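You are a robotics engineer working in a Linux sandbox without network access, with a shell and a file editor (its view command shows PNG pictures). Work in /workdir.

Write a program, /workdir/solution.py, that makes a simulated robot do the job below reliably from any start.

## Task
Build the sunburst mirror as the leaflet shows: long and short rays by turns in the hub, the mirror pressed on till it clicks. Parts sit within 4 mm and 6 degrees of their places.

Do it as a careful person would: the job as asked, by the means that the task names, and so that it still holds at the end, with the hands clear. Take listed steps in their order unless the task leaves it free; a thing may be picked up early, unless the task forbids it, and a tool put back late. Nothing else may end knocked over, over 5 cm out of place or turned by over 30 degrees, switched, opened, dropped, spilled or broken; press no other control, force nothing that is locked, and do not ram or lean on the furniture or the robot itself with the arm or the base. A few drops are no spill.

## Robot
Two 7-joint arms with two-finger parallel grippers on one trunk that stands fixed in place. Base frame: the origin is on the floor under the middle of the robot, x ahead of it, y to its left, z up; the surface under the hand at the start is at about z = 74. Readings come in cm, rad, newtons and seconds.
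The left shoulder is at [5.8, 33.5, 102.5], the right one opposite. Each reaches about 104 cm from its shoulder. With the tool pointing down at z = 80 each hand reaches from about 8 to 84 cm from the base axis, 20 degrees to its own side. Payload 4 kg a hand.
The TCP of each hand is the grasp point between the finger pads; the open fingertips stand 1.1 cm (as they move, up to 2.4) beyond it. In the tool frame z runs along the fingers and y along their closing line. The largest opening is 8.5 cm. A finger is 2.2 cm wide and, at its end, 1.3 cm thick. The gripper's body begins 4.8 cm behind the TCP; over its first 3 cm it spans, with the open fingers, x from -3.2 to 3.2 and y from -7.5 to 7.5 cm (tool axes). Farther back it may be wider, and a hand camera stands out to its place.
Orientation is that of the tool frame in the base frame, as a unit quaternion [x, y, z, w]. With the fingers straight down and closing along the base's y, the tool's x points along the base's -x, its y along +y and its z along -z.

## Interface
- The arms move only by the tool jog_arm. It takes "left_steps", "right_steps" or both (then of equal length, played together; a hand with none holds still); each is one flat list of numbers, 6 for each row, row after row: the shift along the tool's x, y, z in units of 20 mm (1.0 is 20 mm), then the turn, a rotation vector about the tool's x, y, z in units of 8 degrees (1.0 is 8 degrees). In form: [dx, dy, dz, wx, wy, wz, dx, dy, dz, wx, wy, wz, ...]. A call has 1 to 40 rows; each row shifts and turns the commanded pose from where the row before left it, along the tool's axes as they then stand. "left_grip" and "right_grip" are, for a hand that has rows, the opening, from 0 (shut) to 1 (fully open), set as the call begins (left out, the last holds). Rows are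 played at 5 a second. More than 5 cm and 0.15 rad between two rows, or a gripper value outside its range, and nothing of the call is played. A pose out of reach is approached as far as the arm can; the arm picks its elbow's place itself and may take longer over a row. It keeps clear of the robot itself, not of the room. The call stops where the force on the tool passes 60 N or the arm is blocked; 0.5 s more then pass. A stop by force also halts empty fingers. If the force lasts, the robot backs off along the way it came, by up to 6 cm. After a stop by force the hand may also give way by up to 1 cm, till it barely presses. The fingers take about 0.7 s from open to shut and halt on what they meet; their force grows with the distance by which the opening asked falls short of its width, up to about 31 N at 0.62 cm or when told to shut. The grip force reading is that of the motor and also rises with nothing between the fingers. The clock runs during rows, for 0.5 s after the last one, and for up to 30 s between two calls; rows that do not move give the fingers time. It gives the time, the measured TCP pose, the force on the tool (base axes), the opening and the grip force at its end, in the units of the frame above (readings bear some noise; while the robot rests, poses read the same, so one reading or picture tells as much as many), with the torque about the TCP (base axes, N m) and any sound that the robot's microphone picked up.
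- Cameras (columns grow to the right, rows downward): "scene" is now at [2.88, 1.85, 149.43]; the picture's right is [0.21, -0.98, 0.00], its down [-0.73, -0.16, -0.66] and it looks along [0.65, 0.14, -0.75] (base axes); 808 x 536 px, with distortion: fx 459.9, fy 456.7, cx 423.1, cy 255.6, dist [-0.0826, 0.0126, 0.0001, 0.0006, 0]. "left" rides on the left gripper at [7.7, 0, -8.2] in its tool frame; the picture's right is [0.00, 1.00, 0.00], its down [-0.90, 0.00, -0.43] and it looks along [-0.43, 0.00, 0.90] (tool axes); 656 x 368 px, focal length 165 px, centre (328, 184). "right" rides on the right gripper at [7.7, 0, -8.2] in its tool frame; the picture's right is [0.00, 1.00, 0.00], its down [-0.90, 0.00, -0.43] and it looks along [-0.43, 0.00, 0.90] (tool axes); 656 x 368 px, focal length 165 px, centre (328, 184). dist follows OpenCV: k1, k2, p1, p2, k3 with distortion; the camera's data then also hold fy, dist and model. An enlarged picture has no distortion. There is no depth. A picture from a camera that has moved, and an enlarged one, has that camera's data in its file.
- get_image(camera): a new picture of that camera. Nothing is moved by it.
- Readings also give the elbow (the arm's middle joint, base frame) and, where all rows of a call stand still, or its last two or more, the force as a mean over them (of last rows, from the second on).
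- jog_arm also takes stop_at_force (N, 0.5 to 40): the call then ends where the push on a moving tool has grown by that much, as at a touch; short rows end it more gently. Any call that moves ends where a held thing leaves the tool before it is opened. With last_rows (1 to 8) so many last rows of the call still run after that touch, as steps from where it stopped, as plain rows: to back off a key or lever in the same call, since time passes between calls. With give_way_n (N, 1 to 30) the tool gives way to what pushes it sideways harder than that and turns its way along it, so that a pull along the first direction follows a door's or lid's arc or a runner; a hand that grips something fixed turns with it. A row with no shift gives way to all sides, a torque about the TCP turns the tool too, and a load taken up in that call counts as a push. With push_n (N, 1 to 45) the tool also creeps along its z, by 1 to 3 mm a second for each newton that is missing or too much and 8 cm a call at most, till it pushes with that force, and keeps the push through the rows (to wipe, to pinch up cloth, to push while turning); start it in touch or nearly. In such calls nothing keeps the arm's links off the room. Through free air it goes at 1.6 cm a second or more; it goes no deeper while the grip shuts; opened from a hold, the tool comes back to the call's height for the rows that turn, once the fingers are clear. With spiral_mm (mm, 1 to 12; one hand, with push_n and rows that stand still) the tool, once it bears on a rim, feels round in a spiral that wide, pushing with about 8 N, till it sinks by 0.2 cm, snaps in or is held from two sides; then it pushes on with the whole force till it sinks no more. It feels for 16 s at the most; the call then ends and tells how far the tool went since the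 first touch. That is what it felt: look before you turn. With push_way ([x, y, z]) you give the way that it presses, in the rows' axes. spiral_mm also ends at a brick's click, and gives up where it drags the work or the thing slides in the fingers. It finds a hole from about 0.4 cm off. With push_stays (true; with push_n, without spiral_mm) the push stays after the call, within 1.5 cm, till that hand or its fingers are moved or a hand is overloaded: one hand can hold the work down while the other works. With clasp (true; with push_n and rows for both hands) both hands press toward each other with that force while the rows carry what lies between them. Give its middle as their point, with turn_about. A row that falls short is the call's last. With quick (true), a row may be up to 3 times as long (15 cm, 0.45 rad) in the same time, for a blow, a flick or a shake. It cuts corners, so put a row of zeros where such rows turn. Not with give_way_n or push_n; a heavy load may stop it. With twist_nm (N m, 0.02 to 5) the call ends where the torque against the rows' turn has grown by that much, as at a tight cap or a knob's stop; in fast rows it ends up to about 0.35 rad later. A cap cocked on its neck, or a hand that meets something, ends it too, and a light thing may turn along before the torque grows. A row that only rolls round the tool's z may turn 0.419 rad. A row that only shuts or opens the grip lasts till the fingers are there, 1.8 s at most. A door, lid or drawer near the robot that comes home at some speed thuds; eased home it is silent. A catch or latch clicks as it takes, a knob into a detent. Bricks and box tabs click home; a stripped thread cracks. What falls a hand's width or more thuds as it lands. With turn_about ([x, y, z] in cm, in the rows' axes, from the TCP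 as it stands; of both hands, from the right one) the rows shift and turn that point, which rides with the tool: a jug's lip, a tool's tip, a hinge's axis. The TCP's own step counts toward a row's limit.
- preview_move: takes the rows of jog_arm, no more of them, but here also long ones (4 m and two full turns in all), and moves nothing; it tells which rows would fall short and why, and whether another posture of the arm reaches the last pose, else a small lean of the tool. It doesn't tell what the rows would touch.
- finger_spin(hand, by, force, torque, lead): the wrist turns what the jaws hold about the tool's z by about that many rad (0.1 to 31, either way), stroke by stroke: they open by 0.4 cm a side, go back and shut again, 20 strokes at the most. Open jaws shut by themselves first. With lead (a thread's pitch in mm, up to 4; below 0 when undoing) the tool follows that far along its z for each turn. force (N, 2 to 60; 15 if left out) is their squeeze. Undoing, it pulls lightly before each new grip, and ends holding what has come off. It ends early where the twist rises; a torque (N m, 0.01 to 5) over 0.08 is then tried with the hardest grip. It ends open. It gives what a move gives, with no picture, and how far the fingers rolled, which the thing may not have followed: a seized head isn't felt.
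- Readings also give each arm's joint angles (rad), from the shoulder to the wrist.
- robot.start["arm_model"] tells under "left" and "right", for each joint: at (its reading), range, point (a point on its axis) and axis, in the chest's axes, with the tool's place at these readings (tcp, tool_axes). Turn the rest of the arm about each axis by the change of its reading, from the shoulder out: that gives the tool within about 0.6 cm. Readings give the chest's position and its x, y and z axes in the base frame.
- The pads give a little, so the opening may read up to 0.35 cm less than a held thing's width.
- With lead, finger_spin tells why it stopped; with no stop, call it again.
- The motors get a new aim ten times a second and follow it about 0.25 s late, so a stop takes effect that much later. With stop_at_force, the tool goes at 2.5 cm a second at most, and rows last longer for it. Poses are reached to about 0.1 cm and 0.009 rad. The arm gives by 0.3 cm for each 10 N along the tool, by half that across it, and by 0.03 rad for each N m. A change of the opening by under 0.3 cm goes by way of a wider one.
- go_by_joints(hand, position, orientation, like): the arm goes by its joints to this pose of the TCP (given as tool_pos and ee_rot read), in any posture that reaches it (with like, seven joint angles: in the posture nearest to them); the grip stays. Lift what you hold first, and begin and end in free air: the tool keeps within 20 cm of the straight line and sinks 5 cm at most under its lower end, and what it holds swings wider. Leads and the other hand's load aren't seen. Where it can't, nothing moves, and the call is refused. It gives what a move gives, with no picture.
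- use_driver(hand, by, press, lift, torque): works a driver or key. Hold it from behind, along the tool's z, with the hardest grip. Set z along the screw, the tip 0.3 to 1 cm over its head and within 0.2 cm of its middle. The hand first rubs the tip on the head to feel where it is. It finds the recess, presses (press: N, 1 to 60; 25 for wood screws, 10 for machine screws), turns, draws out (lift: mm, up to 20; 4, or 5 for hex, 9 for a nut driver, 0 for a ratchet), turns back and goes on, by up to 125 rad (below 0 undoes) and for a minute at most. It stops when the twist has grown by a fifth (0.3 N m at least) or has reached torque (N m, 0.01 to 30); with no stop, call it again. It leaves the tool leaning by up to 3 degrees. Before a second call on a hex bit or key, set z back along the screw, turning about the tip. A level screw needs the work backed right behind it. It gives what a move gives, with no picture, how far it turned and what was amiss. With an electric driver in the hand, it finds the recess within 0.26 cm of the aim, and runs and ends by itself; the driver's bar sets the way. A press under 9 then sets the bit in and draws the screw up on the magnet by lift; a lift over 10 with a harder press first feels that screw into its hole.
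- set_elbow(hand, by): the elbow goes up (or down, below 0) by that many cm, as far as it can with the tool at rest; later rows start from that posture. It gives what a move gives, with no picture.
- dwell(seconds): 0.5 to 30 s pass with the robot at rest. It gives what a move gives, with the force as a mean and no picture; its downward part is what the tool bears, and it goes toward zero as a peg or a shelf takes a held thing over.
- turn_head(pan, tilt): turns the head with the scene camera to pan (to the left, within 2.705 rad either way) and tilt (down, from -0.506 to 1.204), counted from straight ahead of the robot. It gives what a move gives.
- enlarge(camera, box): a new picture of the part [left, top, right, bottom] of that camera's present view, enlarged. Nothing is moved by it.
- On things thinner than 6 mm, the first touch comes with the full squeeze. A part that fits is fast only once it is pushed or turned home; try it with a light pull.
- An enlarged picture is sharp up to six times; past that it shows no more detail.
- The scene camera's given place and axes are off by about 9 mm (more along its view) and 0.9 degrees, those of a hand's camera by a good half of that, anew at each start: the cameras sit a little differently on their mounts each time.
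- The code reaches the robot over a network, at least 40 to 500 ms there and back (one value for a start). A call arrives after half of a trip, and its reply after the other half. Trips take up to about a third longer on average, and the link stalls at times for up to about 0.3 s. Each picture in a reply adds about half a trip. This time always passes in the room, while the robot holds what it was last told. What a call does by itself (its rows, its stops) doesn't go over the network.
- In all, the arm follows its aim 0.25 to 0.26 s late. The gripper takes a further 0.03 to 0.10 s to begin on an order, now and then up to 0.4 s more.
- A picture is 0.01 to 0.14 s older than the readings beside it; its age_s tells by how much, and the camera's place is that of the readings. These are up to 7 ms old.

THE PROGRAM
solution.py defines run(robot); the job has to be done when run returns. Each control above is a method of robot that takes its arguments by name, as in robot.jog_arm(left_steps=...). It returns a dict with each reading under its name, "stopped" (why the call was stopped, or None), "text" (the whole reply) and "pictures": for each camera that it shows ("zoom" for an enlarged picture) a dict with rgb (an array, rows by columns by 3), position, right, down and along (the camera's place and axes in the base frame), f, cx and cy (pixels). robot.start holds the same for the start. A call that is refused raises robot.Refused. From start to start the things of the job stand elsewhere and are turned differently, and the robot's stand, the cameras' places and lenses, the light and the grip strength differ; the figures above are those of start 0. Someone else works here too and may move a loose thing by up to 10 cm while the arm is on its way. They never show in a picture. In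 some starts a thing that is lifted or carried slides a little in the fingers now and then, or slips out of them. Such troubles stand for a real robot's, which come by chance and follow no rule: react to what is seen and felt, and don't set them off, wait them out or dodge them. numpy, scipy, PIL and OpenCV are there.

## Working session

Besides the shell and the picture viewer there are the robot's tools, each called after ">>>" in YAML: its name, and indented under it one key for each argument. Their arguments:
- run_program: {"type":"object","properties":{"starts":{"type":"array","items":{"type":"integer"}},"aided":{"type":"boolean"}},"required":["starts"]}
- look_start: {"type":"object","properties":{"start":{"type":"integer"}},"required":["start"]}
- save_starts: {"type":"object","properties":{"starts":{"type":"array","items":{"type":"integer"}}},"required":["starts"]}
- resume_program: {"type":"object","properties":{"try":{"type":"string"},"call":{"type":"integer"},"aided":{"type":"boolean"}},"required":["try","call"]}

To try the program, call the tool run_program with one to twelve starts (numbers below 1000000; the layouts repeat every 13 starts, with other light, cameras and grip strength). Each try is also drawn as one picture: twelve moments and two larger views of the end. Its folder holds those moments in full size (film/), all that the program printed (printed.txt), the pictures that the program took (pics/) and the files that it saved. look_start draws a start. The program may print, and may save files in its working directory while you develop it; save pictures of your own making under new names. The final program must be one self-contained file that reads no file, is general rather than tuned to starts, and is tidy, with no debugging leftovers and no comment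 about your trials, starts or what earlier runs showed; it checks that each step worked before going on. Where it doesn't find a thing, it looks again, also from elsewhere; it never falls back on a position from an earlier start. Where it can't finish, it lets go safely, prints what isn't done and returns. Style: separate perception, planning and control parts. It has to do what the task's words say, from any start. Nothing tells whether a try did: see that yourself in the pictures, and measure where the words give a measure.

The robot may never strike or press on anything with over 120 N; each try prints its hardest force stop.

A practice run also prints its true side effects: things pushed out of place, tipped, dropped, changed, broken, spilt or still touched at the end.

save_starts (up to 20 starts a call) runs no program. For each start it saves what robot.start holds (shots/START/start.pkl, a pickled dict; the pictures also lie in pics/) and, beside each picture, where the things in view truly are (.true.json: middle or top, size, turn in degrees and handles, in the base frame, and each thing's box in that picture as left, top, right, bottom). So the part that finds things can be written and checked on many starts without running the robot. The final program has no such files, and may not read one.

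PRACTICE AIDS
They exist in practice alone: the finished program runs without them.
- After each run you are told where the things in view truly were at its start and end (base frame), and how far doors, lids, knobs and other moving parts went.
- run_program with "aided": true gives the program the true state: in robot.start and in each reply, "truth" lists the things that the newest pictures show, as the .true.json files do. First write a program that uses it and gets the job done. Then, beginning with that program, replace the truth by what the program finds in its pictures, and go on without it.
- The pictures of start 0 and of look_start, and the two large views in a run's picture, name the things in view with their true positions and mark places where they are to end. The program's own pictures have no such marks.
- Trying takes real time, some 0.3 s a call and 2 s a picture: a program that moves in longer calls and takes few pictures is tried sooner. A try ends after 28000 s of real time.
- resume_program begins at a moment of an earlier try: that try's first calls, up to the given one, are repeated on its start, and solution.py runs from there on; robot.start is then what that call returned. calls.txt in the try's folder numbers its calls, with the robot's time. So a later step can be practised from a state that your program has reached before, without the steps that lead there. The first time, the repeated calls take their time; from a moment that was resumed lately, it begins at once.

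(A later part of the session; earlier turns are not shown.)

```bash
cd /workdir && cat src/a_model.py
```

```text
"""Builds the sunburst mirror: four long rays, four short rays, then the mirror.

The file has five parts: geometry and part models, perception, planning, control and the
job itself.  Lengths are in cm, angles in rad and poses are 4 x 4 matrices in the base frame.
"""
import itertools
from collections import Counter
from contextlib import suppress
from dataclasses import dataclass

import cv2
import numpy as np
from scipy.optimize import least_squares
from scipy.spatial.transform import Rotation

# ======================================================================================
# Geometry and part models
# ======================================================================================

DEG = np.pi / 180
UP = np.array([0.0, 0.0, 1.0])
NOWHERE = np.empty((0, 4))     # an empty footprint

TABLE_Z = 74.0
BOARD_Z = 74.8
BOARD_HALF = np.array([15.0, 34.0])

SLOT_ANGLE = 45 * DEG
SEAT_RADIUS = 1.9       # from the hub's axis to the tail end of a seated ray
HUB_TOP = 1.5           # top of the hub's blocks, on which the mirror comes to rest
PEG_TOP = 2.2
TALLEST = 2.3           # nothing that lies on the board is higher


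def make_pose(position=(0, 0, 0), turn=(0, 0, 0)):
    """Pose from a position and a rotation vector."""
    pose = np.eye(4)
    pose[:3, :3] = Rotation.from_rotvec(turn).as_matrix()
    pose[:3, 3] = position
    return pose


def level_pose(x, y, z, yaw):
    return make_pose((x, y, z), (0, 0, yaw))


def shifted(pose, offset):
    return make_pose(offset) @ pose


def inverse(pose):
    return np.linalg.inv(pose)


def transform(pose, points):
    return np.asarray(points, float) @ pose[:3, :3].T + pose[:3, 3]


def turn_of(pose):
    return Rotation.from_matrix(pose[:3, :3]).as_rotvec()


def yaw_of(pose):
    return np.arctan2(pose[1, 0], pose[0, 0])


def tilt_of(pose):
    return np.arccos(np.clip(pose[2, 2], -1, 1))


def wrap(angle, period=2 * np.pi):
    return (angle + period / 2) % period - period / 2


def norm(vectors):
    return np.linalg.norm(vectors, axis=-1)


def circle(radius, corners, centre=(0, 0), phase=0.0):
    angles = phase + np.arange(corners) * 2 * np.pi / corners
    return np.asarray(centre) + radius * np.c_[np.cos(angles), np.sin(angles)]


def bar(x0, x1, half_width):
    return np.array([[x0, -half_width], [x1, -half_width], [x1, half_width], [x0, half_width]])


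def at_height(polygon, z):
    return np.c_[polygon, np.full(len(polygon), z)]


def prism(polygon, bottom, top, chamfer):
    """Corners of an upright convex prism with a chamfered top; the polygon runs anticlockwise."""
    edges = np.roll(polygon, -1, 0) - polygon
    after = np.c_[edges[:, 1], -edges[:, 0]] / norm(edges)[:, None]
    before = np.roll(after, 1, 0)
    inner = polygon - chamfer * (after + before) / (1 + (after * before).sum(1))[:, None]
    return np.vstack([at_height(polygon, bottom), at_height(polygon, top - chamfer),
                      at_height(inner, top)])


def stone(centre, z, radius=0.185, table=0.1, height=0.13, corners=10):
    return np.vstack([at_height(circle(radius, corners, centre), z),
                      at_height(circle(table, corners, centre), z + height)])


@dataclass(frozen=True, eq=False)
class Shape:
    """A part as convex pieces; its underside is at z = 0."""
    name: str
    solids: list        # pieces that make up its silhouette
    marks: list         # pieces seen against the part itself
    stones: list        # small marks that show only in close views
    middle: np.ndarray
    discs: np.ndarray   # footprint, as rows of x, radius and height
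    radius: float       # half of its greatest extent
    silver: bool = False


def hub_shape():
    half_block = np.array([[2.77, 0.46], [4.77, 0.46], [4.43, 1.835], [2.77, 1.147]])
    solids = [prism(circle(1.947, 8, phase=SLOT_ANGLE / 2), 0.38, HUB_TOP, 0.12)]
    stones = []
    for slot in range(8):
        turn = level_pose(0, 0, 0, slot * SLOT_ANGLE)
        for side in (1, -1):
            block = prism((half_block * [1, side])[::side], 0.38, HUB_TOP, 0.12)
            solids.append(transform(turn, block))
            stones += [transform(turn, stone((x, side * y), HUB_TOP, 0.175))
                       for x, y in ((3.468, 0.962), (4.147, 1.147))]
    peg = prism(circle(0.46, 16), HUB_TOP, PEG_TOP, 0.15)
    return Shape("hub", solids, [peg], stones, np.array([0, 0, 1.0]),
                 np.array([[0, 4.8, 1.65], [0, 0.5, PEG_TOP]]), 4.8)


def ray_shape(name, length, head_radius, stone_rows, silver):
    """A ray runs along x: foot, neck, body and the round head with its gem."""
    head = length - head_radius
    solids = [prism(bar(-0.02, 0.82, 0.66), 0.4, 1.4, 0.05),
              prism(bar(0.7, 3.1, 0.42), 0.4, 1.4, 0.05),
              prism(bar(3.0, head, 0.7), 0, 1.4, 0.12),
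              prism(circle(head_radius + 0.01, 28, (head, 0)), 0, 1.5, 0.15)]
    gem = stone((head, 0), 1.5, 0.745 * head_radius, 0.455 * head_radius, 0.44, 8)
    stones = [stone((3.4 + 0.52 * row, y), 1.4) for row in range(stone_rows) for y in (-0.275, 0.275)]
    discs = [[x, 0.75, 1.55] for x in np.arange(0.5, head - 1, 0.7)] + [[head, head_radius, 2.0]]
    tops = [at_height(bar(0.01, 0.79, 0.63), 1.4), at_height(bar(3.08, head - head_radius, 0.62), 1.4)]
    return Shape(name, solids, [gem], stones + ([] if silver else tops),
                 np.array([length / 2, 0, 0.7]), np.array(discs), length / 2, silver)


def mirror_shape():
    glass = at_height(circle(2.6, 40), 1.6)
    frame = prism(circle(2.9, 40), 0, 1.6, 0.15)
    return Shape("mirror", [frame], [glass], [],
                 np.array([0, 0, 0.8]), np.array([[0, 2.95, 1.6]]), 2.9)


HUB = hub_shape()
LONG = ray_shape("long ray", 11.4, 1.3, 11, silver=False)
SHORT = ray_shape("short ray", 8.0, 1.1, 5, silver=True)
MIRROR = mirror_shape()
RAYS = (LONG, SHORT)
KIT = {HUB: 1, LONG: 4, SHORT: 4, MIRROR: 1}


@dataclass(eq=False)
class Part:
    shape: Shape
    pose: np.ndarray
    score: float = 0.0      # share of the model's outline that the pictures bear out
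    seated: bool = False    # whether it was felt to go into its place

    @property
    def middle(self):
        return transform(self.pose, self.shape.middle)

    @property
    def head(self):
        """Middle of a ray's head; for a round part, its middle."""
        return transform(self.pose, [self.shape.discs[-1, 0], 0, self.shape.middle[2]])

    @property
    def ends(self):
        return transform(self.pose, self.shape.middle + np.outer((-1, 1), (self.shape.radius, 0, 0)))

    def pieces(self):
        return [transform(self.pose, piece) for piece in self.shape.solids + self.shape.marks]

    def footprint(self):
        """Rows of x, y, top and radius of upright cylinders that cover the part."""
        x, radius, height = self.shape.discs.T
        centres = transform(self.pose, np.c_[x, 0 * x, height / 2])
        return np.c_[centres[:, :2], centres[:, 2] + height / 2, radius]


def footprints(parts):
    return np.vstack([NOWHERE] + [part.footprint() for part in parts])


def spacing(discs, others):
    """Least horizontal gap between each footprint in `discs` and the footprint `others`."""
    gaps = norm(discs[..., None, :2] - others[:, :2]) - discs[..., None, 3] - others[:, 3]
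    return gaps.min((-1, -2), initial=99)


class Table:
    """The table with the felt board on it."""

    def __init__(self, board):
        self.board = board      # pose of the board, with x along its short side

    @property
    def area(self):
        """The stretch of table that the parts are looked for on."""
        return self.board[:2, 3] - [21.5, 46], self.board[:2, 3] + [33, 46]

    def on_board(self, points):
        """How far inside the board's edge the points lie."""
        return (BOARD_HALF - np.abs(transform(inverse(self.board), points)[..., :2])).min(-1)

    def behind(self, points):
        """How far the points lie behind the board, where the leaflet stands."""
        return transform(inverse(self.board), points)[..., 0] - BOARD_HALF[0]

    def ground(self, points):
        return np.where(self.on_board(points) > -0.25, BOARD_Z, TABLE_Z)
```

```bash
cd /workdir && cat src/b_perception.py
```

```text
# ======================================================================================
# Perception
# ======================================================================================

def spread(along, across, height, roll, pitch, yaw):
    """How far a part may be from its expected pose, in its own axes (cm and degrees)."""
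    return np.array([along, across, height, roll * DEG, pitch * DEG, yaw * DEG])


FLAT = spread(3, 3, 1e-4, 1e-3, 1e-3, 30)
LYING = spread(3, 3, 0.4, 3, 5, 30)
SQUARED = spread(0.3, 0.3, 0.03, 1, 0.7, 3)
SLID = spread(0.5, 0.1, 0.2, 1, 4, 1.5)
HAND_MOUNT = spread(0.5, 0.5, 1, 0.6, 0.6, 0.6)
SCENE_MOUNT = spread(1, 1, 2, 1, 1, 1)
POOR_SCORE, GOOD_SCORE, SURE_SCORE = 0.45, 0.55, 0.68
TABLE_WARMTH = 0.16
LEAFLET_DRAWINGS = 9.0      # from this far behind the board, a gold ring is one on the leaflet


def camera_pose(picture):
    """The camera's pose as the robot gives it."""
    pose = np.eye(4)
    axes = np.c_[picture["right"], picture["down"], picture["along"]]
    pose[:3, :3] = Rotation.from_matrix(axes).as_matrix()
    pose[:3, 3] = picture["position"]
    return pose


def colours_of(picture):
    """Warmth, greenness and brightness: ratios, so that they hardly depend on the light."""
    smooth = cv2.GaussianBlur(picture["rgb"].astype(np.float32), (0, 0), 0.6)
    red, green, blue = np.moveaxis(np.log(smooth + 12), 2, 0)
    return np.dstack([red - blue, green - (red + blue) / 2, 0.15 * (red + green + blue)])


def colour_cast(picture):
    """A camera's colour cast, from a picture in which the table is the brightest large thing."""
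    colours = colours_of(picture).reshape(-1, 3)
    brightest = colours[colours[:, 2] >= np.percentile(colours[:, 2], 88)]
    warmth, green, _ = np.median(brightest, 0)
    return np.array([warmth - TABLE_WARMTH, green, 0], np.float32)


class View:
    """An undistorted picture with its camera; `mount` corrects the camera's given pose."""

    def __init__(self, picture, mount, cast=0.0):
        self.given = camera_pose(picture)
        self.mount = mount
        self.tool = None        # for a hand's camera, the pose of the hand
        self.hidden = []        # convex pieces that block the view
        self.focal = picture["f"]
        self.centre = np.array([picture["cx"], picture["cy"]])
        self.colour = colours_of(picture) - cast
        self.size = np.array(self.colour.shape[1::-1])

    @property
    def mount(self):
        return inverse(self.given) @ self.pose

    @mount.setter
    def mount(self, mount):
        self.pose = self.given @ mount

    def local(self, points):
        return (np.asarray(points) - self.pose[:3, 3]) @ self.pose[:3, :3]

    def project(self, points):
        local = self.local(points)
        return self.centre + self.focal * local[..., :2] / np.maximum(local[..., 2:], 0.5)

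    def scale(self, point):
        """Pixels for each cm at that point."""
        return self.focal / max(self.local(point)[2], 1.0)

    def along_sight(self, point, z):
        """The point at height z that lies on the same line of sight."""
        eye = self.pose[:3, 3]
        return eye + (point - eye) * (z - eye[2]) / (point[2] - eye[2])

    def contains(self, pixels, margin=4):
        return ((pixels > margin) & (pixels < self.size - margin)).all(-1)

    def sample(self, pixels):
        pixels = (pixels - 0.5).astype(np.float32)
        return cv2.remap(self.colour, pixels[..., 0], pixels[..., 1], cv2.INTER_LINEAR,
                         borderMode=cv2.BORDER_REPLICATE)

    def paint(self, pieces, values):
        """An image in which each convex piece is filled with its value, the highest on top."""
        image = np.zeros(self.size[::-1], np.float32)
        for value, piece in sorted(zip(values, pieces), key=lambda pair: pair[0]):
            hull = cv2.convexHull(self.project(piece).astype(np.float32))
            cv2.fillConvexPoly(image, np.round((hull - 0.5) * 16).astype(np.int32), float(value), shift=4)
        return image

    def cover(self, pieces):
        return self.paint(pieces, [1] * len(pieces)) > 0

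    def blocked_heights(self, others=()):
        """For each pixel, the height up to which the hand or these parts hide an edge there."""
        pieces = [piece for other in others for piece in other.pieces()]
        heights = [piece[:, 2].max() - 0.25 for piece in pieces] + [1000] * len(self.hidden)
        return cv2.dilate(self.paint(pieces + self.hidden, heights), np.ones((3, 3), np.uint8))


class TopMap:
    """A view redrawn as seen from straight above, true for things at height z."""
    STEP = 0.125

    def __init__(self, view, area, z):
        (x0, y0), (x1, y1) = area
        x, y = np.meshgrid(np.arange(x0, x1, self.STEP), np.arange(y0, y1, self.STEP))
        self.origin, self.z = np.array([x0, y0]), z
        pixels = view.project(np.dstack([x, y, np.full_like(x, z)]))
        colour = view.sample(pixels) * view.contains(pixels, 0)[..., None]
        warmth, green = colour[..., 0], colour[..., 1]
        self.gold = (np.clip((warmth - 0.45) / 0.3, 0, 1) * (green > 0)).astype(np.float32)
        self.felt = (warmth < -0.1) & (np.abs(green) < 0.2)
        self.gems = {LONG: (green > 0.17) & (warmth < -0.2), SHORT: green < -0.2}

    def point(self, cell):
        return np.r_[self.origin + np.asarray(cell) * self.STEP, self.z]

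    def blobs(self, mask, least, most):
        """Middle and area of each patch of a mask whose area lies between least and most."""
        mask = cv2.morphologyEx(mask.astype(np.uint8), cv2.MORPH_CLOSE, np.ones((5, 5), np.uint8))
        found = []
        for contour in cv2.findContours(mask, cv2.RETR_EXTERNAL, cv2.CHAIN_APPROX_NONE)[0]:
            moments = cv2.moments(cv2.convexHull(contour))
            area = moments["m00"] * self.STEP ** 2
            if least < area < most:
                found.append((self.point(np.array([moments["m10"], moments["m01"]]) / moments["m00"]), area))
        return found

    def gold_rings(self, bands, count):
        """The best places for a pattern of rings, given as (inner, outer, weight of gold)."""
        reach = int(max(band[1] for band in bands) / self.STEP)
        radius = np.hypot(*np.mgrid[-reach:reach + 1, -reach:reach + 1]) * self.STEP
        kernel = np.zeros(radius.shape, np.float32)
        for inner, outer, weight in bands:
            ring = (radius >= inner) & (radius < outer)
            kernel[ring] = weight / ring.sum()
        response = cv2.filter2D(self.gold, -1, kernel, borderType=cv2.BORDER_CONSTANT)
        found = []
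        for _ in range(count):
            _, best, _, cell = cv2.minMaxLoc(response)
            if best > 0.15:
                found.append(self.point(cell))
                cv2.circle(response, cell, int(1.2 / self.STEP), 0, -1)
        return found


def outline(part, view, blocked=None, fine=True):
    """Points on the part's visible outline, with their pixels and outward normals."""
    shape = part.shape
    close = fine and view.scale(part.middle) > 17
    # Silver walls mirror what they stand on, so that only the top faces show.
    solids = [solid[solid[:, 2] > 1] if shape.silver else solid for solid in shape.solids]
    pieces = [transform(part.pose, piece) for piece in solids + shape.marks + (shape.stones if close else [])]
    points, normals, is_solid = [], [], []
    for index, corners in enumerate(pieces):
        pixels = view.project(corners)
        start = cv2.convexHull(pixels.astype(np.float32), returnPoints=False)[:, 0]
        end = np.roll(start, -1)
        edges = pixels[end] - pixels[start]
        lengths = norm(edges) + 1e-9
        run = np.r_[0, np.cumsum(lengths)]
        count = int(np.clip(run[-1] / 3, 6, 160))
        where = (np.arange(count) + 0.5) * run[-1] / count
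        edge = np.searchsorted(run, where) - 1
        share = ((where - run[edge]) / lengths[edge])[:, None]
        points.append(corners[start[edge]] * (1 - share) + corners[end[edge]] * share)
        normals.append(np.c_[edges[edge, 1], -edges[edge, 0]] / lengths[edge, None])
        is_solid.append(np.full(count, index < len(shape.solids)))
    points, normals, is_solid = np.vstack(points), np.vstack(normals), np.concatenate(is_solid)
    pixels = view.project(points)
    keep = view.contains(pixels)
    column, row = np.clip(pixels + 2 * normals, 0, view.size - 1).astype(int).T
    keep &= ~is_solid | ~view.cover(pieces[:len(shape.solids) + len(shape.marks)])[row, column]
    if blocked is not None:
        keep &= points[:, 2] > blocked[row, column]
    return points[keep], pixels[keep], normals[keep]


def find_edges(view, pixels, normals, reach):
    """Offset and strength of the best colour edge within `reach` pixels along each normal."""
    steps = np.arange(-np.ceil(2 * reach) - 3, np.ceil(2 * reach) + 4) / 2
    line = pixels[:, None] + normals[:, None] * steps[:, None]
    aside = (normals[:, ::-1] * [1, -1])[:, None]
    profile = (view.sample(line + aside) + view.sample(line - aside)) / 2
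    strength, steps = norm(profile[:, 4:] - profile[:, :-4]), steps[2:-2]
    best = np.argmax((strength * np.exp(-0.5 * (steps / reach) ** 2))[:, 1:-1], 1) + 1
    before, peak, after = (strength[np.arange(len(best)), best + k] for k in (-1, 0, 1))
    bend = np.minimum(before - 2 * peak + after, -1e-6)
    return steps[best] + 0.5 * np.clip((before - after) / (2 * bend), -1, 1), peak


def agreement(part, view, blocked=None, slack=0.05, fine=True):
    """Share of the part's outline at which the picture has an edge, within `slack` cm."""
    _, pixels, normals = outline(part, view, blocked, fine)
    if len(pixels) < 25:
        return 0.0
    slack = max(slack * view.scale(part.middle), 0.9)
    offset, strength = find_edges(view, pixels, normals, 2.5 * slack)
    return float(np.mean(np.clip((strength - 0.04) / 0.12, 0, 1) / (1 + (offset / slack / 1.5) ** 4)))


def fit(guess, views, sigma, reach=0.5, others=(), mount_sigma=None):
    """Moves a part's model till its outline lies on the edges in the views.

    `sigma` ties the pose to the guess and `reach` is the first search distance.  With
    `mount_sigma` the mount that the views share is corrected along with the pose.
    """
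    shape, pivot = guess.shape, make_pose(guess.shape.middle)
    part, change = Part(shape, guess.pose), np.zeros(12)
    prior = 1 / np.r_[sigma, np.full(6, 1e-6) if mount_sigma is None else mount_sigma] ** 2
    first_mount = views[0].mount
    blocked = [view.blocked_heights(others) for view in views]
    rounds = max(int(np.log(reach / 0.07) / np.log(1.45)), 0) + 3
    for distance in reach / 1.45 ** np.arange(rounds):
        matrix, vector = np.diag(prior), -prior * change
        for view, mask in zip(views, blocked):
            points, pixels, normals = outline(part, view, mask, fine=distance < 0.2)
            if len(points) < 10:
                continue
            scale = view.scale(part.middle)
            search = max(max(distance, 0.08) * scale, 1.8)
            offset, strength = find_edges(view, pixels, normals, search)
            local = view.local(points)
            slope = np.c_[normals, -(normals * local[:, :2]).sum(1) / local[:, 2]] * view.focal / local[:, 2:]
            pull = slope @ view.pose[:3, :3].T @ part.pose[:3, :3]
            lever = transform(inverse(part.pose), points) - shape.middle
            jacobian = np.c_[pull, np.cross(lever, pull), -slope, -np.cross(local, slope)]
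            weight = np.minimum(strength / 0.25, 1) / (1 + (2 * offset / search) ** 2) / search ** 2
            matrix += jacobian.T @ (jacobian * weight[:, None])
            vector += jacobian.T @ (weight * offset)
        step = np.linalg.solve(matrix, vector)
        change += step
        part.pose = guess.pose @ pivot @ make_pose(change[:3], change[3:6]) @ inverse(pivot)
        if mount_sigma is not None:
            for view in views:
                view.mount = first_mount @ make_pose(change[6:9], change[9:])
    part.score = min(agreement(part, view, mask) for view, mask in zip(views, blocked))
    return part


def best_of(parts):
    return max(parts, key=lambda part: part.score)


def in_full_view(part, view):
    """Whether the view shows the whole part, large enough and from above."""
    pixels = view.project(transform(part.pose, np.vstack(part.shape.solids)))
    sight = view.pose[:3, 3] - part.middle
    if not view.contains(pixels).all() or sight[2] < 0.45 * norm(sight) or view.scale(part.middle) < 6:
        return False
    column, row = pixels.astype(int).T
    return view.cover(view.hidden)[row, column].mean() < 0.2


def neighbours(part, parts):
    """Those of the parts that may hide some of this one."""
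    return [other for other in parts if other is not part
            and norm(other.middle - part.middle) < other.shape.radius + part.shape.radius + 3]


def clearances(part, table):
    """Heights above the board or table of the corners of a part's underside."""
    corners = np.vstack(part.shape.solids)
    corners = transform(part.pose, corners[corners[:, 2] == corners[:, 2].min()] * [1, 1, 0])
    return corners[:, 2] - table.ground(corners)


def locate(guess, views, table, parts=(), reach=0.5):
    """A part's pose near a guess, measured in the first view.

    One view hardly tells depth and tilt, so the part counts as flat unless it lies across
    the board's edge or another part; even then it has to rest on something.
    """
    shape, view = guess.shape, views[0]
    others = neighbours(guess, parts)
    beside = footprints(part for part in parts if part is not guess and part.shape is not MIRROR)

    def laid_flat(part, reach):
        middle = view.along_sight(part.middle, BOARD_Z + HUB_TOP + shape.middle[2])
        if shape is not MIRROR or spacing(np.array([[*middle, 0.3]]), beside) > 0:
            middle = view.along_sight(middle, table.ground(part.middle) + shape.middle[2])
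        pose = level_pose(*middle, yaw_of(part.pose)) @ make_pose(-shape.middle)
        return fit(Part(shape, pose), [view], FLAT, reach, others)

    def stands_clear(part):
        return shape is HUB or spacing(part.footprint(), beside) > -0.25

    flat = laid_flat(guess, reach)
    if flat.score > SURE_SCORE and stands_clear(flat) and np.abs(clearances(flat, table)).max() < 0.1:
        return flat
    free = fit(guess, views, LYING, reach, others)
    flat = best_of([flat, laid_flat(free, 0.2)])
    gap = clearances(free, table).min()
    if gap < 0 or stands_clear(free):
        free.pose = shifted(free.pose, view.along_sight(free.middle, free.middle[2] - gap) - free.middle)
    free = fit(free, [view], FLAT, 0.15, others)
    return free if free.score > flat.score + 0.06 else flat


def ray_by_head(shape, head, yaw, rise=0.0):
    """A ray with the top of its head at that point and its tail raised by `rise`."""
    pose = make_pose(head, (0, 0, yaw)) @ make_pose(turn=(0, rise, 0))
    return Part(shape, pose @ make_pose((-shape.discs[-1, 0], 0, -1.7)))


def find_rays(view, top, table, shape, known):
    """Rays of one kind that show their gem: on the board, on the table or across an edge."""
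    found = []
    for gem, area in top.blobs(top.gems[shape], 0.25, 6.0):
        # Glare can hide most of a gem, but behind the board a small one is a drawing.
        if area < 0.95 and table.behind(gem) > 0:
            continue
        if any(norm(view.along_sight(gem, part.head[2] + 1) - part.head) < 1.8 for part in known
               if part.shape is shape):
            continue
        head = view.along_sight(gem, BOARD_Z + 1.7)
        yaws = np.arange(0, 360, 6) * DEG
        scores = [agreement(ray_by_head(shape, head, yaw), view, slack=0.2, fine=False) for yaw in yaws]
        peaks = [k for k in np.argsort(scores)[::-1]
                 if scores[k] >= max(scores[k - 1], scores[(k + 1) % len(yaws)])][:3]
        ray = best_of(fit(ray_by_head(shape, head, yaws[k]), [view], LYING) for k in peaks)
        slope = 0.8 / shape.radius
        tail = transform(ray.pose, [0.4, 0, 1.4])
        for z, rise in ((TABLE_Z, 0), (TABLE_Z + 0.2, 1.2 * slope), (BOARD_Z + 0.4, -slope),
                        (BOARD_Z, 1.6 * slope), (BOARD_Z + 1.5, -slope)):
            head = view.along_sight(gem, z + 1.7)
            x, y, _ = head - view.along_sight(tail, z + 1.4 + np.sin(rise) * shape.discs[-1, 0])
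            ray = best_of([ray, fit(ray_by_head(shape, head, np.arctan2(y, x), rise), [view], LYING)])
        found.append(ray)
    return found


def find_hub(view, top, known):
    found = []
    for point in top.gold_rings([(3.0, 4.6, 1.0), (5.8, 6.8, -0.7)], 2):
        guesses = [Part(HUB, level_pose(*point[:2], BOARD_Z, yaw)) for yaw in np.arange(0, 45, 7.5) * DEG]
        found.append(best_of(fit(guess, [view], spread(3, 3, 0.4, 1.5, 1.5, 30), 0.7, neighbours(guess, known))
                             for guess in guesses))
    return found


def find_mirror(view, top):
    found = []
    for point in top.gold_rings([(2.55, 2.95, 1.0), (0, 2.2, -1.0), (3.9, 4.6, -0.2)], 4):
        guesses = [Part(MIRROR, level_pose(*view.along_sight(point, z + 1.6)[:2], z, 0))
                   for z in (BOARD_Z, BOARD_Z + HUB_TOP)]
        found.append(best_of(fit(guess, [view], spread(3, 3, 0.4, 5, 5, 0.1), 0.7) for guess in guesses))
    return found


def find_parts(view, table, area, shapes, known=()):
    """The parts of these kinds that a view shows in an area ((x0, y0), (x1, y1)), known ones aside."""
    top = TopMap(view, area, BOARD_Z + HUB_TOP)
    parts = list(known)
    for shape in (LONG, SHORT, MIRROR, HUB):
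        if shape not in shapes:
            continue
        found = (find_rays(view, top, table, shape, parts) if shape in RAYS else
                 find_mirror(view, top) if shape is MIRROR else find_hub(view, top, parts))
        for part in sorted(found, key=lambda part: -part.score):
            drawn = shape not in RAYS and table.behind(part.middle) > LEAFLET_DRAWINGS
            if (part.score > GOOD_SCORE and not drawn and in_full_view(part, view)
                    and all(norm(part.head - other.head) > 1.7 for other in parts if other.shape is shape)):
                parts.append(part)
    return parts[len(known):]


def review(parts, views, table, area, held=None, slack=0.0):
    """Brings a list of parts up to date: a pose is kept while the views agree within `slack`."""
    for part in list(parts):
        view = next((view for view in views if in_full_view(part, view)), None)
        if part is held or view is None:
            continue

        def shift_to(other):
            return norm(view.project(other.ends) - view.project(part.ends)).max() / view.scale(part.middle)

        if part.seated:
            again = fit(part, [view], FLAT, 0.5, neighbours(part, parts))
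            part.seated = again.score > POOR_SCORE and shift_to(again) < 1
        if not part.seated:
            again = locate(part, [view], table, parts)
        part.score = again.score
        if again.score < GOOD_SCORE and not part.seated:
            parts.remove(part)
        elif shift_to(again) >= slack:
            part.pose = again.pose
    for view in views:
        def wanted(shape):
            return shape in RAYS or all(part.shape is not shape for part in parts)

        for part in find_parts(view, table, area, list(filter(wanted, KIT)), parts):
            if wanted(part.shape):
                parts.append(locate(part, [view], table, parts, 0.25))


def find_board(view, area):
    """Pose of the felt board, with x along its short side, or None."""
    top = TopMap(view, area, BOARD_Z)
    felt = cv2.morphologyEx(top.felt.astype(np.uint8), cv2.MORPH_OPEN, np.ones((9, 9), np.uint8))
    contours = cv2.findContours(felt, cv2.RETR_EXTERNAL, cv2.CHAIN_APPROX_SIMPLE)[0]
    if not contours:
        return None
    cell, size, angle = cv2.minAreaRect(max(contours, key=cv2.contourArea))
    if np.abs(np.sort(size) * top.STEP / 2 / BOARD_HALF - 1).max() > 0.2:
        return None
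    return level_pose(*top.point(cell), wrap(angle * DEG + (size[0] > size[1]) * np.pi / 2, np.pi))


def follow_held(expected, view):
    """A held part's pose in a view from the same hand, also where it has slid in the fingers."""
    steady = fit(expected, [view], FLAT * [0.07, 0.03, 1, 1, 1, 0.03], 0.12)
    if steady.score > expected.score - 0.06:
        return steady
    # The pads leave it free only in their own plane.
    pivot = view.tool @ make_pose((0, 0, 1.5))
    slides = [pivot @ make_pose((x, 0, z), (0, turn * DEG, 0)) @ inverse(pivot) @ expected.pose
              for x, z, turn in itertools.product(np.arange(-1, 1.1, 0.25), (-0.3, 0, 0.3, 0.6),
                                                  (-24, -16, -8, 0, 8, 16, 24))]
    blocked = view.blocked_heights()
    slides.sort(key=lambda pose: -agreement(Part(expected.shape, pose), view, blocked, 0.12))
    slid = best_of(fit(Part(expected.shape, pose), [view], SLID, 0.2) for pose in slides[:8])
    slid = best_of([slid, fit(slid, [view], SLID, 0.1)])
    return slid if slid.score > steady.score + 0.08 else steady


def best_mount(errors, sigma):
    """The camera mount that makes `errors(mount)`, in cm, least."""
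    def residuals(change):
        return np.r_[np.ravel(errors(make_pose(change[:3], change[3:]))) / 0.1, change / sigma]

    change = least_squares(residuals, np.zeros(6), loss="soft_l1", x_scale=sigma).x
    return make_pose(change[:3], change[3:])


def calibrate_hand(views, sightings):
    """Corrects the mount in views of one flat-lying part; returns that part."""
    seen = [view.local(part.middle) for view, part in zip(views, sightings)]

    def places(mount):
        return np.array([transform(view.given @ mount, point) for view, point in zip(views, seen)])

    shape = sightings[0].shape
    height = BOARD_Z + shape.middle[2]
    mount = best_mount(lambda mount: places(mount) - [*places(mount).mean(0)[:2], height], HAND_MOUNT)
    for view in views:
        view.mount = mount
    pose = level_pose(*places(mount).mean(0)[:2], height, yaw_of(sightings[0].pose))
    part = Part(shape, pose @ make_pose(-shape.middle))
    for reach in (0.6, 0.2):
        part = fit(part, views, FLAT, reach, mount_sigma=HAND_MOUNT)
    return part


def calibrate_scene(view, sightings, parts):
    """The scene camera's mount, from its sightings of parts that the hands have measured."""
    def partner(part, offset):
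        return min((seen for seen in sightings if seen.shape is part.shape), default=None,
                   key=lambda seen: norm(seen.head - offset - part.head))

    def pairs_for(offset):
        pairs = [(partner(part, offset), part) for part in parts]
        return [(seen, part) for seen, part in pairs if seen and norm((seen.head - offset - part.head)[:2]) < 2.5]

    offsets = [seen.head - part.head for seen in sightings for part in parts if seen.shape is part.shape]
    pairs = max((pairs_for(offset) for offset in offsets if norm(offset) < 9), key=len, default=[])
    if len(pairs) < 2:
        return None
    sights = view.local([seen.head for seen, _ in pairs])
    sights /= norm(sights)[:, None]
    heads = [part.head for _, part in pairs]
    return best_mount(lambda mount: np.cross(sights, transform(inverse(view.given @ mount), heads)), SCENE_MOUNT)
```

```bash
cd /workdir && cat src/c_planning.py
```

```text
# ======================================================================================
# Planning
# ======================================================================================

SIDES = {"left": 1, "right": -1}
SHOULDERS = {side: np.array([5.8, 33.5 * sign, 102.5]) for side, sign in SIDES.items()}
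UPPER_ARM, FOREARM, HAND_LENGTH = 42.1, 31.4, 30.95
MAX_STRETCH = 72.4      # from the shoulder to the wrist
MAX_BEND = 1.97         # of the wrist
FULL_OPENING = 8.5
FINGERS_DOWN = np.diag([1.0, -1.0, -1.0, 1.0])
NO_WAY = 100.0          # cost of a slot that cannot be filled


def ramp(value, start, end):
    return np.maximum((value - start) / (end - start), 0)


def tool_pose(position, yaw, pitch=0.0, roll=0.0):
    """Fingers down and the camera towards `yaw`; a positive pitch points the fingers that way."""
    return (make_pose(position, (0, 0, yaw)) @ make_pose(turn=(roll, 0, 0)) @ FINGERS_DOWN
            @ make_pose(turn=(0, pitch, 0)))


def bearing(side, point):
    x, y = point[:2] - SHOULDERS[side][:2]
    return np.arctan2(y, x)


def nearer_side(point):
    return "left" if point[1] > 0 else "right"


def wrist_of(poses):
    return poses[..., :3, 3] - HAND_LENGTH * poses[..., :3, 2]


def posture(side, poses):
    """Stretch of the arm, bend of the wrist and spin of the hand, with the elbow up."""
    line = wrist_of(poses) - SHOULDERS[side]
    stretch = norm(line)
    span = np.minimum(stretch, UPPER_ARM + FOREARM - 0.01)[..., None]
    ahead = line / stretch[..., None]
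    rise = UP - ahead * ahead[..., 2:]
    cosine = (span ** 2 + FOREARM ** 2 - UPPER_ARM ** 2) / (2 * span * FOREARM)
    forearm = ahead * cosine - rise / norm(rise)[..., None] * np.sqrt(1 - cosine ** 2)
    x, y, z = np.moveaxis(np.einsum("...ji,...j->...i", poses[..., :3, :3], forearm), -1, 0)
    return stretch, np.arccos(np.clip(z, -1, 1)), np.arctan2(y, x)


def elbow_up_joints(side, pose):
    """Joint angles of the usual posture for an upright tool."""
    stretch, bend, spin = posture(side, pose)
    elbow = np.arccos((stretch ** 2 - UPPER_ARM ** 2 - FOREARM ** 2) / (2 * UPPER_ARM * FOREARM))
    sign = -SIDES[side]
    return np.array([sign * bearing(side, wrist_of(pose)), np.pi - bend - elbow, 0, elbow, 0, bend,
                     sign * spin])


def strain(side, poses):
    """Cost of the arm's posture at each tool pose; infinite where it is out of reach."""
    stretch, bend, spin = posture(side, poses)
    cost = 2 * ramp(stretch, 67, MAX_STRETCH) ** 2 + 1.5 * ramp(np.abs(spin), 2.7, np.pi)
    return np.where((stretch < MAX_STRETCH) & (bend < MAX_BEND), cost, np.inf)


def reachable(side, pose):
    """Whether the arm gets there, using up the margin that plans leave."""
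    stretch, bend, _ = posture(side, pose)
    return stretch < MAX_STRETCH + 0.45 and bend < MAX_BEND + 0.04


def within_reach(side, pose):
    """The pose, leaned about the TCP as far as the arm needs it."""
    pose = pose.copy()
    for _ in range(50):
        if reachable(side, pose):
            break
        outward = bearing(side, wrist_of(pose))
        lean = make_pose(turn=DEG * np.array([np.sin(outward), -np.cos(outward), 0]))
        pose[:3, :3] = lean[:3, :3] @ pose[:3, :3]
    return pose


def park_pose(side):
    """Out of the scene camera's view of the table and out of the other arm's way."""
    position = np.array([33, 55 * SIDES[side], 92])
    return tool_pose(position, bearing(side, position))


def overview_pose(side, point):
    """High over a point, so that the hand's camera sees all round it past the fingers."""
    return within_reach(side, tool_pose(point, bearing(side, point), 12 * DEG) @ make_pose((-10, 0, -19)))


def calibration_poses(side, point):
    """Turns and shifts of the hand that together show every error of its camera's mount."""
    return [within_reach(side, tool_pose(point, bearing(side, point) + spin * DEG, pitch * DEG)
                         @ make_pose((-5, aside, -8)))
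            for spin, pitch, aside in ((-100, 15, 0), (0, -5, 8), (0, -5, -8), (100, 15, 0))]


def fingertip(opening):
    """How far the fingertips stand beyond the TCP."""
    return np.sqrt(32.5 - (opening / 2 - 0.6) ** 2) - 3.28


def hand_points(opening, width):
    """Points on the hand, in the tool frame, as it shuts from `opening` to `width`."""
    fingers = [(x, sign * (gap / 2 + y), fingertip(gap) - back)
               for gap in (opening, width) for sign in (1, -1) for x in (-1.1, 0, 1.1)
               for y, back in ((0, 0), (1.3, 0), (0, 1.2), (1.5, 1.2), (1.9, 2.6))]
    knuckles = [(x, sign * (opening / 2 + 3.5), -2) for x in (-1.7, 1.7) for sign in (1, -1)]
    body = [(x, y, -4.8) for x in (-3.2, 3.2) for y in (-7, -3.5, 0, 3.5, 7)]
    camera = [(9.5, y, -8) for y in (-4.5, 0, 4.5)]
    return np.array(fingers + knuckles + body + camera)


def hand_pieces(opening):
    """The hand as convex pieces in the tool frame: what blocks a camera's view."""
    gap, tip = opening / 2, fingertip(opening)
    slices = ([(1.15, gap - 0.03, gap + 1.4, tip + 0.1), (1.15, gap - 0.03, gap + 2.2, tip - 3.8)],
              [(1.6, gap + 0.1, gap + 3.3, tip - 3.6), (2.0, 0.6, 5.5, -5.0)],
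              [(2.0, 0, 4.5, -4.4), (3.7, 0, 4.5, -6.5)])
    return [np.array([(side * x, sign * y, z) for x, inner, outer, z in piece
                      for side in (1, -1) for y in (inner, outer)])
            for piece in slices for sign in (1, -1)]


def above(pose, points, floor):
    """The pose, raised till the points that ride with it are all above `floor`."""
    return shifted(pose, UP * max(floor - transform(pose, points)[:, 2].min(), 0))


def path(side, spin, start, goal, floor, points):
    """Waypoints from start to goal that keep these points of the hand and its load above `floor`.

    The hand turns the way that its last joint allows, and only well in front of the leaflet.
    """
    def lean_and_yaw(pose):
        axis = np.cross(-UP, pose[:3, 2])
        lean = axis / np.sinc(np.arccos(np.clip(-pose[2, 2], -1, 1)) / np.pi)
        return lean, yaw_of(make_pose(turn=-lean) @ pose)

    (first_lean, first_yaw), (last_lean, last_yaw) = lean_and_yaw(start), lean_and_yaw(goal)
    spin += wrap(posture(side, start)[2] - spin)
    last_spin = spin + wrap(posture(side, goal)[2] - spin)
    if abs(last_spin) > np.pi + 0.03 and abs(last_spin - spin) > 0.2:
        last_spin = wrap(last_spin)
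    turn = last_spin - spin + bearing(side, wrist_of(goal)) - bearing(side, wrist_of(start))
    turn += wrap(last_yaw - first_yaw - turn)
    first, last = start[:3, 3].copy(), goal[:3, 3].copy()
    if abs(turn) > 0.5:
        first[0], last[0] = min(first[0], 75), min(last[0], 75)
    count = int(max(norm(last - first) / 4, (abs(turn) + norm(last_lean - first_lean)) / 0.13)) + 1
    between = [make_pose(first + share * (last - first), first_lean + share * (last_lean - first_lean))
               @ tool_pose((0, 0, 0), first_yaw + share * turn) for share in np.linspace(0, 1, count + 1)]
    return [within_reach(side, above(within_reach(side, pose), points, floor))
            for pose in [start] + between + [goal]] + [goal]


@dataclass(frozen=True, eq=False)
class Grasp:
    """A way to take a part; both poses are those of the tool in the part's frame."""
    approach: np.ndarray    # as the fingers close
    hold: np.ndarray        # once the pads have squared the part
    width: float
    opening: float
    cost: float
    seats: bool             # whether the part can be put in its place from this hold
    plain: bool             # whether it is one for a part that lies free and flat


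def make_grasp(point, yaw, pitch, roll, gap, width, opening, cost, seats, plain):
    """The fingers pass through `point` and end `gap` above the part's underside."""
    height = gap + 1.1 * abs(np.sin(pitch)) + (width / 2 + 1.3) * abs(np.sin(roll))
    square = tool_pose(point, yaw, pitch)
    tips = np.asarray(point) + square[:3, 2] * (height - point[2]) / square[2, 2]
    back = make_pose((0, 0, -fingertip(width)))
    cost += 1.5 * (pitch / (30 * DEG)) ** 2 + 2.5 * abs(roll) / (10 * DEG)
    return Grasp(tool_pose(tips, yaw, pitch, roll) @ back, tool_pose(tips, yaw, pitch) @ back,
                 width, opening, cost, seats, plain)


PITCHES = np.array([-30, -22, -12, 0, 12, 22, 32, 40]) * DEG


def ray_grasps(shape, on_body):
    """Grasps across a ray's body, foot or head; it is seated by its body, with the camera over its tail."""
    head, head_radius, _ = shape.discs[-1]
    places = [(x, 1.4, cost) for x, cost in on_body] + [(0.7, 1.32, 3), (head, 2 * head_radius, 3)]
    grasps = []
    for (x, width, cost), yaw, pitch, roll, gap in itertools.product(
            places, (np.pi, 0), PITCHES, np.array([0, -7, 7, -14, 14]) * DEG, (0.25, 0.6, 0.95)):
        if gap + 1.1 * abs(np.sin(pitch)) + 2.7 * abs(np.sin(roll)) < 1.3:
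            grasps.append(make_grasp((x, 0, 1.45), yaw, pitch, roll, gap, width, width + 1.5,
                                     cost + 4 * (gap - 0.25), yaw == np.pi and x in dict(on_body),
                                     roll == 0 and gap == 0.25))
    return grasps


def round_grasps(z, gaps, width, opening, most_pitch):
    return [make_grasp((0, 0, z), yaw, pitch, 0, gap, width, opening, 3 * (gap - gaps[0]), True,
                       gap == gaps[0])
            for yaw in np.arange(0, 360, 20) * DEG for pitch in PITCHES for gap in gaps
            if abs(pitch) < most_pitch]


GRASPS = {LONG: ray_grasps(LONG, [(6.2, 0), (4.7, 0.5), (7.4, 0.8)]),
          SHORT: ray_grasps(SHORT, [(4.55, 0)]),
          MIRROR: round_grasps(0.9, (0.35, 0.9), 5.8, 7.6, 35 * DEG),
          HUB: round_grasps(2.0, (1.65,), 0.9, 2.6, 25 * DEG)}


@dataclass
class Transfer:
    """Take a part with one hand and put it down at a goal."""
    side: str
    part: Part
    grasp: Grasp
    goal: np.ndarray
    cost: float
    seat: bool = False


class Bench(Table):
    """What is known of the board and the parts, and what follows from it."""

    def __init__(self, board):
        super().__init__(board)
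        self.parts = []
        self.placed = Counter()     # how many of each kind have been seated
        self.misses = Counter()     # how often each way of doing something has gone wrong

    def nearest(self, shape, point, within):
        parts = [part for part in self.of_kind(shape) if norm(part.middle - point) < within]
        return min(parts, key=lambda part: norm(part.middle - point), default=None)

    def of_kind(self, shape):
        return [part for part in self.parts if part.shape is shape]

    @property
    def missing(self):
        return {shape: count - len(self.of_kind(shape)) for shape, count in KIT.items()
                if len(self.of_kind(shape)) < count}

    @property
    def hub(self):
        return next(iter(self.of_kind(HUB)), None)

    def skyline(self, but=None):
        return footprints(part for part in self.parts if part is not but)[:, 2].max(initial=BOARD_Z + TALLEST)

    def slot_of(self, part):
        return round((yaw_of(part.pose) - yaw_of(self.hub.pose)) / SLOT_ANGLE) % 8

    def place_for(self, part):
        """The place on the hub that is nearest to a part as it is turned."""
        if part.shape is MIRROR:
            return level_pose(*self.hub.pose[:2, 3], self.hub.pose[2, 3] + HUB_TOP, yaw_of(part.pose))
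        return seat_pose(self.hub.pose, self.slot_of(part))

    def misfit(self, part):
        """Distance and angle between a part and its place."""
        place = self.place_for(part)
        return (norm(part.middle - transform(place, part.shape.middle)),
                norm(turn_of(inverse(place) @ part.pose)))

    def seated(self):
        return [part for part in self.parts if part.seated]

    def loose(self):
        return [part for part in self.parts if part.shape is not HUB and not part.seated]

    def note_seated(self, part):
        part.seated = True
        self.placed[part.shape] = sum(other.seated for other in self.of_kind(part.shape))

    def recount(self):
        """Knows seated parts again that were lost from sight or have moved with the hub."""
        for shape, count in self.placed.items() if self.hub else ():
            parts = sorted(self.of_kind(shape), key=lambda part: (not part.seated, self.misfit(part)))
            for part in parts[:count]:
                distance, angle = self.misfit(part)
                part.seated = part.seated or distance < 0.8 and angle < 10 * DEG

    def moving_with(self, part):
        return [part] + (self.seated() if part.shape is HUB else [])

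    def move(self, part, pose):
        """Notes a part's new pose; what is seated in the hub goes along with it."""
        change = pose @ inverse(part.pose)
        for moved in self.moving_with(part):
            moved.pose = change @ moved.pose

    def crowding(self, poses, opening, width, ignore):
        """Cost of the hand's nearness to other things at each pose; infinite where it touches."""
        points = np.einsum("nij,mj->nmi", poses[:, :3, :3], hand_points(opening, width)) + poses[:, None, :3, 3]
        discs = footprints(part for part in self.parts if part not in ignore)
        discs = discs[norm(discs[:, None, :2] - poses[:, :2, 3]).min(1) < discs[:, 3] + 12]
        gaps = np.maximum(norm(points[..., None, :2] - discs[:, :2]) - discs[:, 3], points[..., 2:] - discs[:, 2])
        gap = gaps.min((1, 2), initial=9)
        height = (points[..., 2] - self.ground(points)).min(1)
        # The leaflet leans back from somewhere behind the board.
        behind = self.behind(points) - 0.45 * (points[..., 2] - TABLE_Z)
        cost = 3 * ramp(gap, 0.6, 0.1) ** 2 + ramp(behind.max(1), 0, 1)
        return np.where((gap > 0.1) & (height > 0.05), cost, np.inf)

    def hand_costs(self, side, poses, grasps, ignore):
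        """Cost of having the hand at each pose, opened for the matching grasp."""
        costs = strain(side, poses)
        sizes = np.array([(grasp.opening, grasp.width) for grasp in grasps])
        for size in np.unique(sizes, axis=0):
            chosen = np.isfinite(costs) & (sizes == size).all(1)
            if chosen.any():
                costs[chosen] += self.crowding(poses[chosen], *size, ignore)
        return costs

    def ways_to_take(self, side, part, grasps):
        """The grasps that the hand can use on a part, each with its cost."""
        costs = self.hand_costs(side, part.pose @ np.array([grasp.approach for grasp in grasps]), grasps,
                                self.moving_with(part))
        return [(grasp, cost + grasp.cost + 2 * self.misses[side, grasp])
                for grasp, cost in zip(grasps, costs) if np.isfinite(cost)]

    def effort_to_take(self, part):
        ways = [way for side in SIDES for way in self.ways_to_take(side, part, seating_grasps(part.shape))]
        return min((cost for _, cost in ways), default=NO_WAY)

    def in_lane(self, shape, goal, but, margin):
        """The loose parts that lie within `margin` of where a part of this shape is to go."""
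        lane = Part(shape, goal).footprint()
        return [part for part in self.loose() if part is not but and spacing(lane, part.footprint()) < margin]

    def blockers(self, shape, goal, but=None):
        """The loose parts that lie where a part of this shape is to go, or that it would hem in."""
        later = Bench(self.board)
        later.parts = [Part(shape, goal)] + [part for part in self.parts if part is not but]
        later.misses = self.misses
        touched = self.in_lane(shape, goal, but, 0.5)
        return touched + [part for part in self.in_lane(shape, goal, but, 3.5) if part not in touched
                          and later.effort_to_take(part) > self.effort_to_take(part) + 4]


def seat_pose(hub_pose, slot):
    return hub_pose @ level_pose(0, 0, 0, slot * SLOT_ANGLE) @ make_pose((SEAT_RADIUS, 0, 0))


def cheapest(transfers):
    return min((transfer for transfer in transfers if transfer and np.isfinite(transfer.cost)),
               key=lambda transfer: transfer.cost, default=None)


def seating_grasps(shape, plain=False):
    return [grasp for grasp in GRASPS[shape] if grasp.seats and (grasp.plain or not plain)]


def slot_kinds(bench, hub_poses):
    """For each hub pose: the cost of filling its open slots, and whether the odd ones are for long rays."""
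    seated = {bench.slot_of(part): part.shape for part in bench.seated() if part.shape in RAYS}
    costs = np.zeros((2, len(hub_poses)))
    for slot, shape in itertools.product(range(8), RAYS):
        odd = (slot + (shape is SHORT)) % 2
        if slot in seated:
            costs[odd] += 0 if seated[slot] is shape else 1000
            continue
        seats = seat_pose(hub_poses, slot)
        reach = np.min([strain(side, seats @ grasp.hold) + grasp.cost
                        for side in SIDES for grasp in seating_grasps(shape, plain=True)], 0)
        # A ray stays in its slot only while its weight rests on the board.
        bearing_point = seats[:, :3, 3] + seats[:, :3, 0] * 1.42 * shape.radius
        costs[odd] += np.where(bench.on_board(bearing_point) > 0, np.minimum(reach, NO_WAY), NO_WAY)
    return costs.min(0), costs.argmin(0)


def open_places(bench, shape):
    """The poses that a part of this kind can still be seated at."""
    hub = bench.hub.pose
    if shape is MIRROR:
        return [level_pose(*hub[:2, 3], hub[2, 3] + HUB_TOP, yaw) for yaw in np.arange(0, 360, 20) * DEG]
    first = (slot_kinds(bench, hub[None])[1][0] + (shape is SHORT)) % 2
    taken = [bench.slot_of(part) for part in bench.seated() if part.shape in RAYS]
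    return [seat_pose(hub, slot) for slot in range(first, 8, 2) if slot not in taken]


def next_kind(bench):
    """The kind of part that the leaflet has next, or None when all are seated."""
    seated = [part.shape for part in bench.seated()]
    return next((shape for shape in (LONG, SHORT, MIRROR) if seated.count(shape) < KIT[shape]), None)


def seating_costs(bench, side, part, grasps, goals):
    """Cost of seating a part at each goal (rows) from each grasp (columns)."""
    holds = np.array([grasp.hold for grasp in grasps])
    return np.array([bench.hand_costs(side, goal @ holds, grasps, [part]) for goal in goals])


def plan_seating(bench, side, part, goals):
    """The best way to take a part straight to one of the goals."""
    goals = [goal for goal in goals if not bench.blockers(part.shape, goal, but=part)]
    ways = bench.ways_to_take(side, part, seating_grasps(part.shape))
    if not goals or not ways:
        return None
    grasps, costs = zip(*ways)
    costs = seating_costs(bench, side, part, grasps, goals) + costs
    row, column = np.unravel_index(costs.argmin(), costs.shape)
    return Transfer(side, part, grasps[column], goals[row], costs.min(), seat=True)


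def free_spots(bench, part, keep_out=NOWHERE):
    """Poses on the board where a part leaves the fingers room all round, with their costs."""
    x, y, yaw = np.mgrid[-13:13.1:2, -32:32.1:2, 0:360:30].reshape(3, -1)
    spots = np.tile(np.eye(4), (len(x), 1, 1))
    spots[:, :3, :3] = Rotation.from_rotvec(np.outer(yaw * DEG, UP)).as_matrix()
    spots[:, :2, 3] = np.c_[x, y]
    spots = bench.board @ spots @ make_pose(-part.shape.middle * [1, 1, 0])
    along, radius, _ = part.shape.discs.T
    centres = spots[:, None, :3, 3] + spots[:, None, :3, 0] * along[:, None]
    discs = np.dstack([centres, np.broadcast_to(radius, centres.shape[:2])])
    gap = spacing(discs, footprints(other for other in bench.parts if other is not part))
    free = (gap > 2.7) & (spacing(discs, keep_out) > 0) & ((bench.on_board(centres) - radius).min(1) > 0.3)
    costs = 3 + ramp(gap, 4, 2.7) + 0.04 * norm(centres.mean(1) - part.middle) + ramp(x, 0, 10)
    return spots[free], costs[free]


def plan_set_aside(bench, side, part, keep_out=NOWHERE, worst_onward=np.inf):
    """The best way to lay a part on a free spot from which either hand can seat it."""
    spots, costs = free_spots(bench, part, keep_out)
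    ways = sorted(bench.ways_to_take(side, part, GRASPS[part.shape]), key=lambda way: way[1])[:60]
    if not len(spots) or not ways:
        return None
    onward = np.full(len(spots), worst_onward)
    grasps, goals = seating_grasps(part.shape, plain=True), open_places(bench, part.shape)
    goals = [goal for goal in goals if not bench.blockers(part.shape, goal, but=part)]
    for seater in SIDES if goals else ():
        for grasp, cost in zip(grasps, seating_costs(bench, seater, part, grasps, goals).min(0)):
            if np.isfinite(cost):
                onward = np.minimum(onward, strain(seater, spots @ grasp.approach) + grasp.cost + cost)
    costs = np.array([strain(side, spots @ grasp.hold) + cost for grasp, cost in ways]) + costs + onward
    row, column = np.unravel_index(costs.argmin(), costs.shape)
    return Transfer(side, part, ways[row][0], spots[column], costs.min())


def pitch_of(pose):
    return np.arcsin(pose[2, 0])


def can_seat(bench, side, part, grasp, pose):
    """Whether the hand can bring its load to this tool pose without touching anything else."""
    crowding = bench.crowding(shifted(pose, 0.4 * UP)[None], grasp.opening, grasp.width, [part])[0]
    return (reachable(side, pose) and np.isfinite(crowding)
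            and PITCHES[0] - 5 * DEG < pitch_of(pose) < PITCHES[-1] + 8 * DEG)


def level_hold(hold):
    """A hold as near to this one as lets the hand put its load down: not pitched too steeply."""
    pitch = pitch_of(hold)
    return hold @ make_pose(turn=(0, np.clip(pitch, PITCHES[0], PITCHES[-1]) - pitch, 0))


def plan_put_down(bench, side, part, hold):
    """A free spot for a part that the hand already holds, or None."""
    spots, costs = free_spots(bench, part)
    costs = costs + strain(side, spots @ level_hold(hold))
    return spots[costs.argmin()] if np.isfinite(costs).any() else None


def star_zone(hub_pose):
    """Footprint of the finished sunburst, with room for a finger all round."""
    return np.array([[*hub_pose[:3, 3], SEAT_RADIUS + 2 * LONG.radius + 2.5]])


def better_hub_pose(bench):
    """Where to slide the hub so that all slots can be filled, and the parts that are in the way."""
    hub = bench.hub
    poses = np.array([level_pose(*hub.pose[:2, 3] + [x, y], BOARD_Z, yaw_of(hub.pose) + turn * DEG)
                      for x, y, turn in itertools.product(np.arange(-14, 15, 2), np.arange(-8, 9, 2), (0, -15, 15))])
    costs = (slot_kinds(bench, poses)[0] + 0.7 * norm(poses[:, :2, 3] - hub.pose[:2, 3])
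             + 4 * ramp(bench.on_board(poses[:, :3, 3]), 11.5, 9.5))
    choices = []
    for index in np.argsort(costs)[:30]:
        step = inverse(hub.pose) @ poses[index]
        moves = [hub.pose @ make_pose(share * step[:3, 3], share * turn_of(step)) @ inverse(hub.pose)
                 for share in np.linspace(0.2, 1, 5)]
        swept = footprints(Part(part.shape, move @ part.pose) for move in moves for part in bench.moving_with(hub))
        in_way = [part for part in bench.loose() if spacing(part.footprint(), swept) < 0.3]
        choices.append((costs[index] + 8 * len(in_way), poses[index], in_way))
    return min(choices, key=lambda choice: choice[0])[1:]


def plan_hub_slide(bench, side, goal):
    return cheapest(Transfer(side, bench.hub, grasp, goal, cost + strain(side, goal @ grasp.hold))
                    for grasp, cost in bench.ways_to_take(side, bench.hub, GRASPS[HUB]))


def calibration_target(bench, side):
    """The hub if the hand can get round it, else the nearest ray that lies well on the board."""
    def effort(part):
        return norm((part.middle - SHOULDERS[side])[:2]) - 20 * (part.shape is HUB) + 4 * bench.misses[side, part.shape]

    flat = [part for part in bench.parts if part.shape is not MIRROR and tilt_of(part.pose) < 3 * DEG
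            and bench.on_board(part.footprint()[:, :3]).min() > 0.5 + 3 * (part.shape is HUB)]
    return min(flat, key=effort, default=None)


def next_transfer(bench, sides=tuple(SIDES), only=None):
    """The next thing to move, or None; `sides` and `only` narrow the hands and the part."""
    def best(plan, parts, *details):
        return cheapest(plan(bench, side, part, *details) for side in sides for part in parts
                        if only in (None, part))

    shape, zone = next_kind(bench), star_zone(bench.hub.pose)
    if shape is None:
        return None
    if shape in RAYS and slot_kinds(bench, bench.hub.pose[None])[0][0] >= NO_WAY:
        goal, in_way = better_hub_pose(bench)
        if in_way:
            return best(plan_set_aside, in_way, np.vstack([zone, star_zone(goal)]), 15.0)
        return cheapest(plan_hub_slide(bench, side, goal) for side in sides if only in (None, bench.hub))
    parts = [part for part in bench.loose() if part.shape is shape]
    goals = open_places(bench, shape)
    transfer = best(plan_seating, parts, goals)
    if transfer is None or transfer.cost > 9:
        transfer = cheapest([transfer, best(plan_set_aside, parts)])
    if transfer:
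        return transfer
    blockers = [part for goal in goals for part in bench.blockers(shape, goal)]
    in_way = [part for part in bench.loose() if part in blockers
              or any(part in bench.in_lane(shape, other.pose, other, 2.5) for other in parts)]
    return best(plan_set_aside, in_way, zone, 15.0) or best(plan_set_aside, in_way + parts, NOWHERE, 15.0)
```

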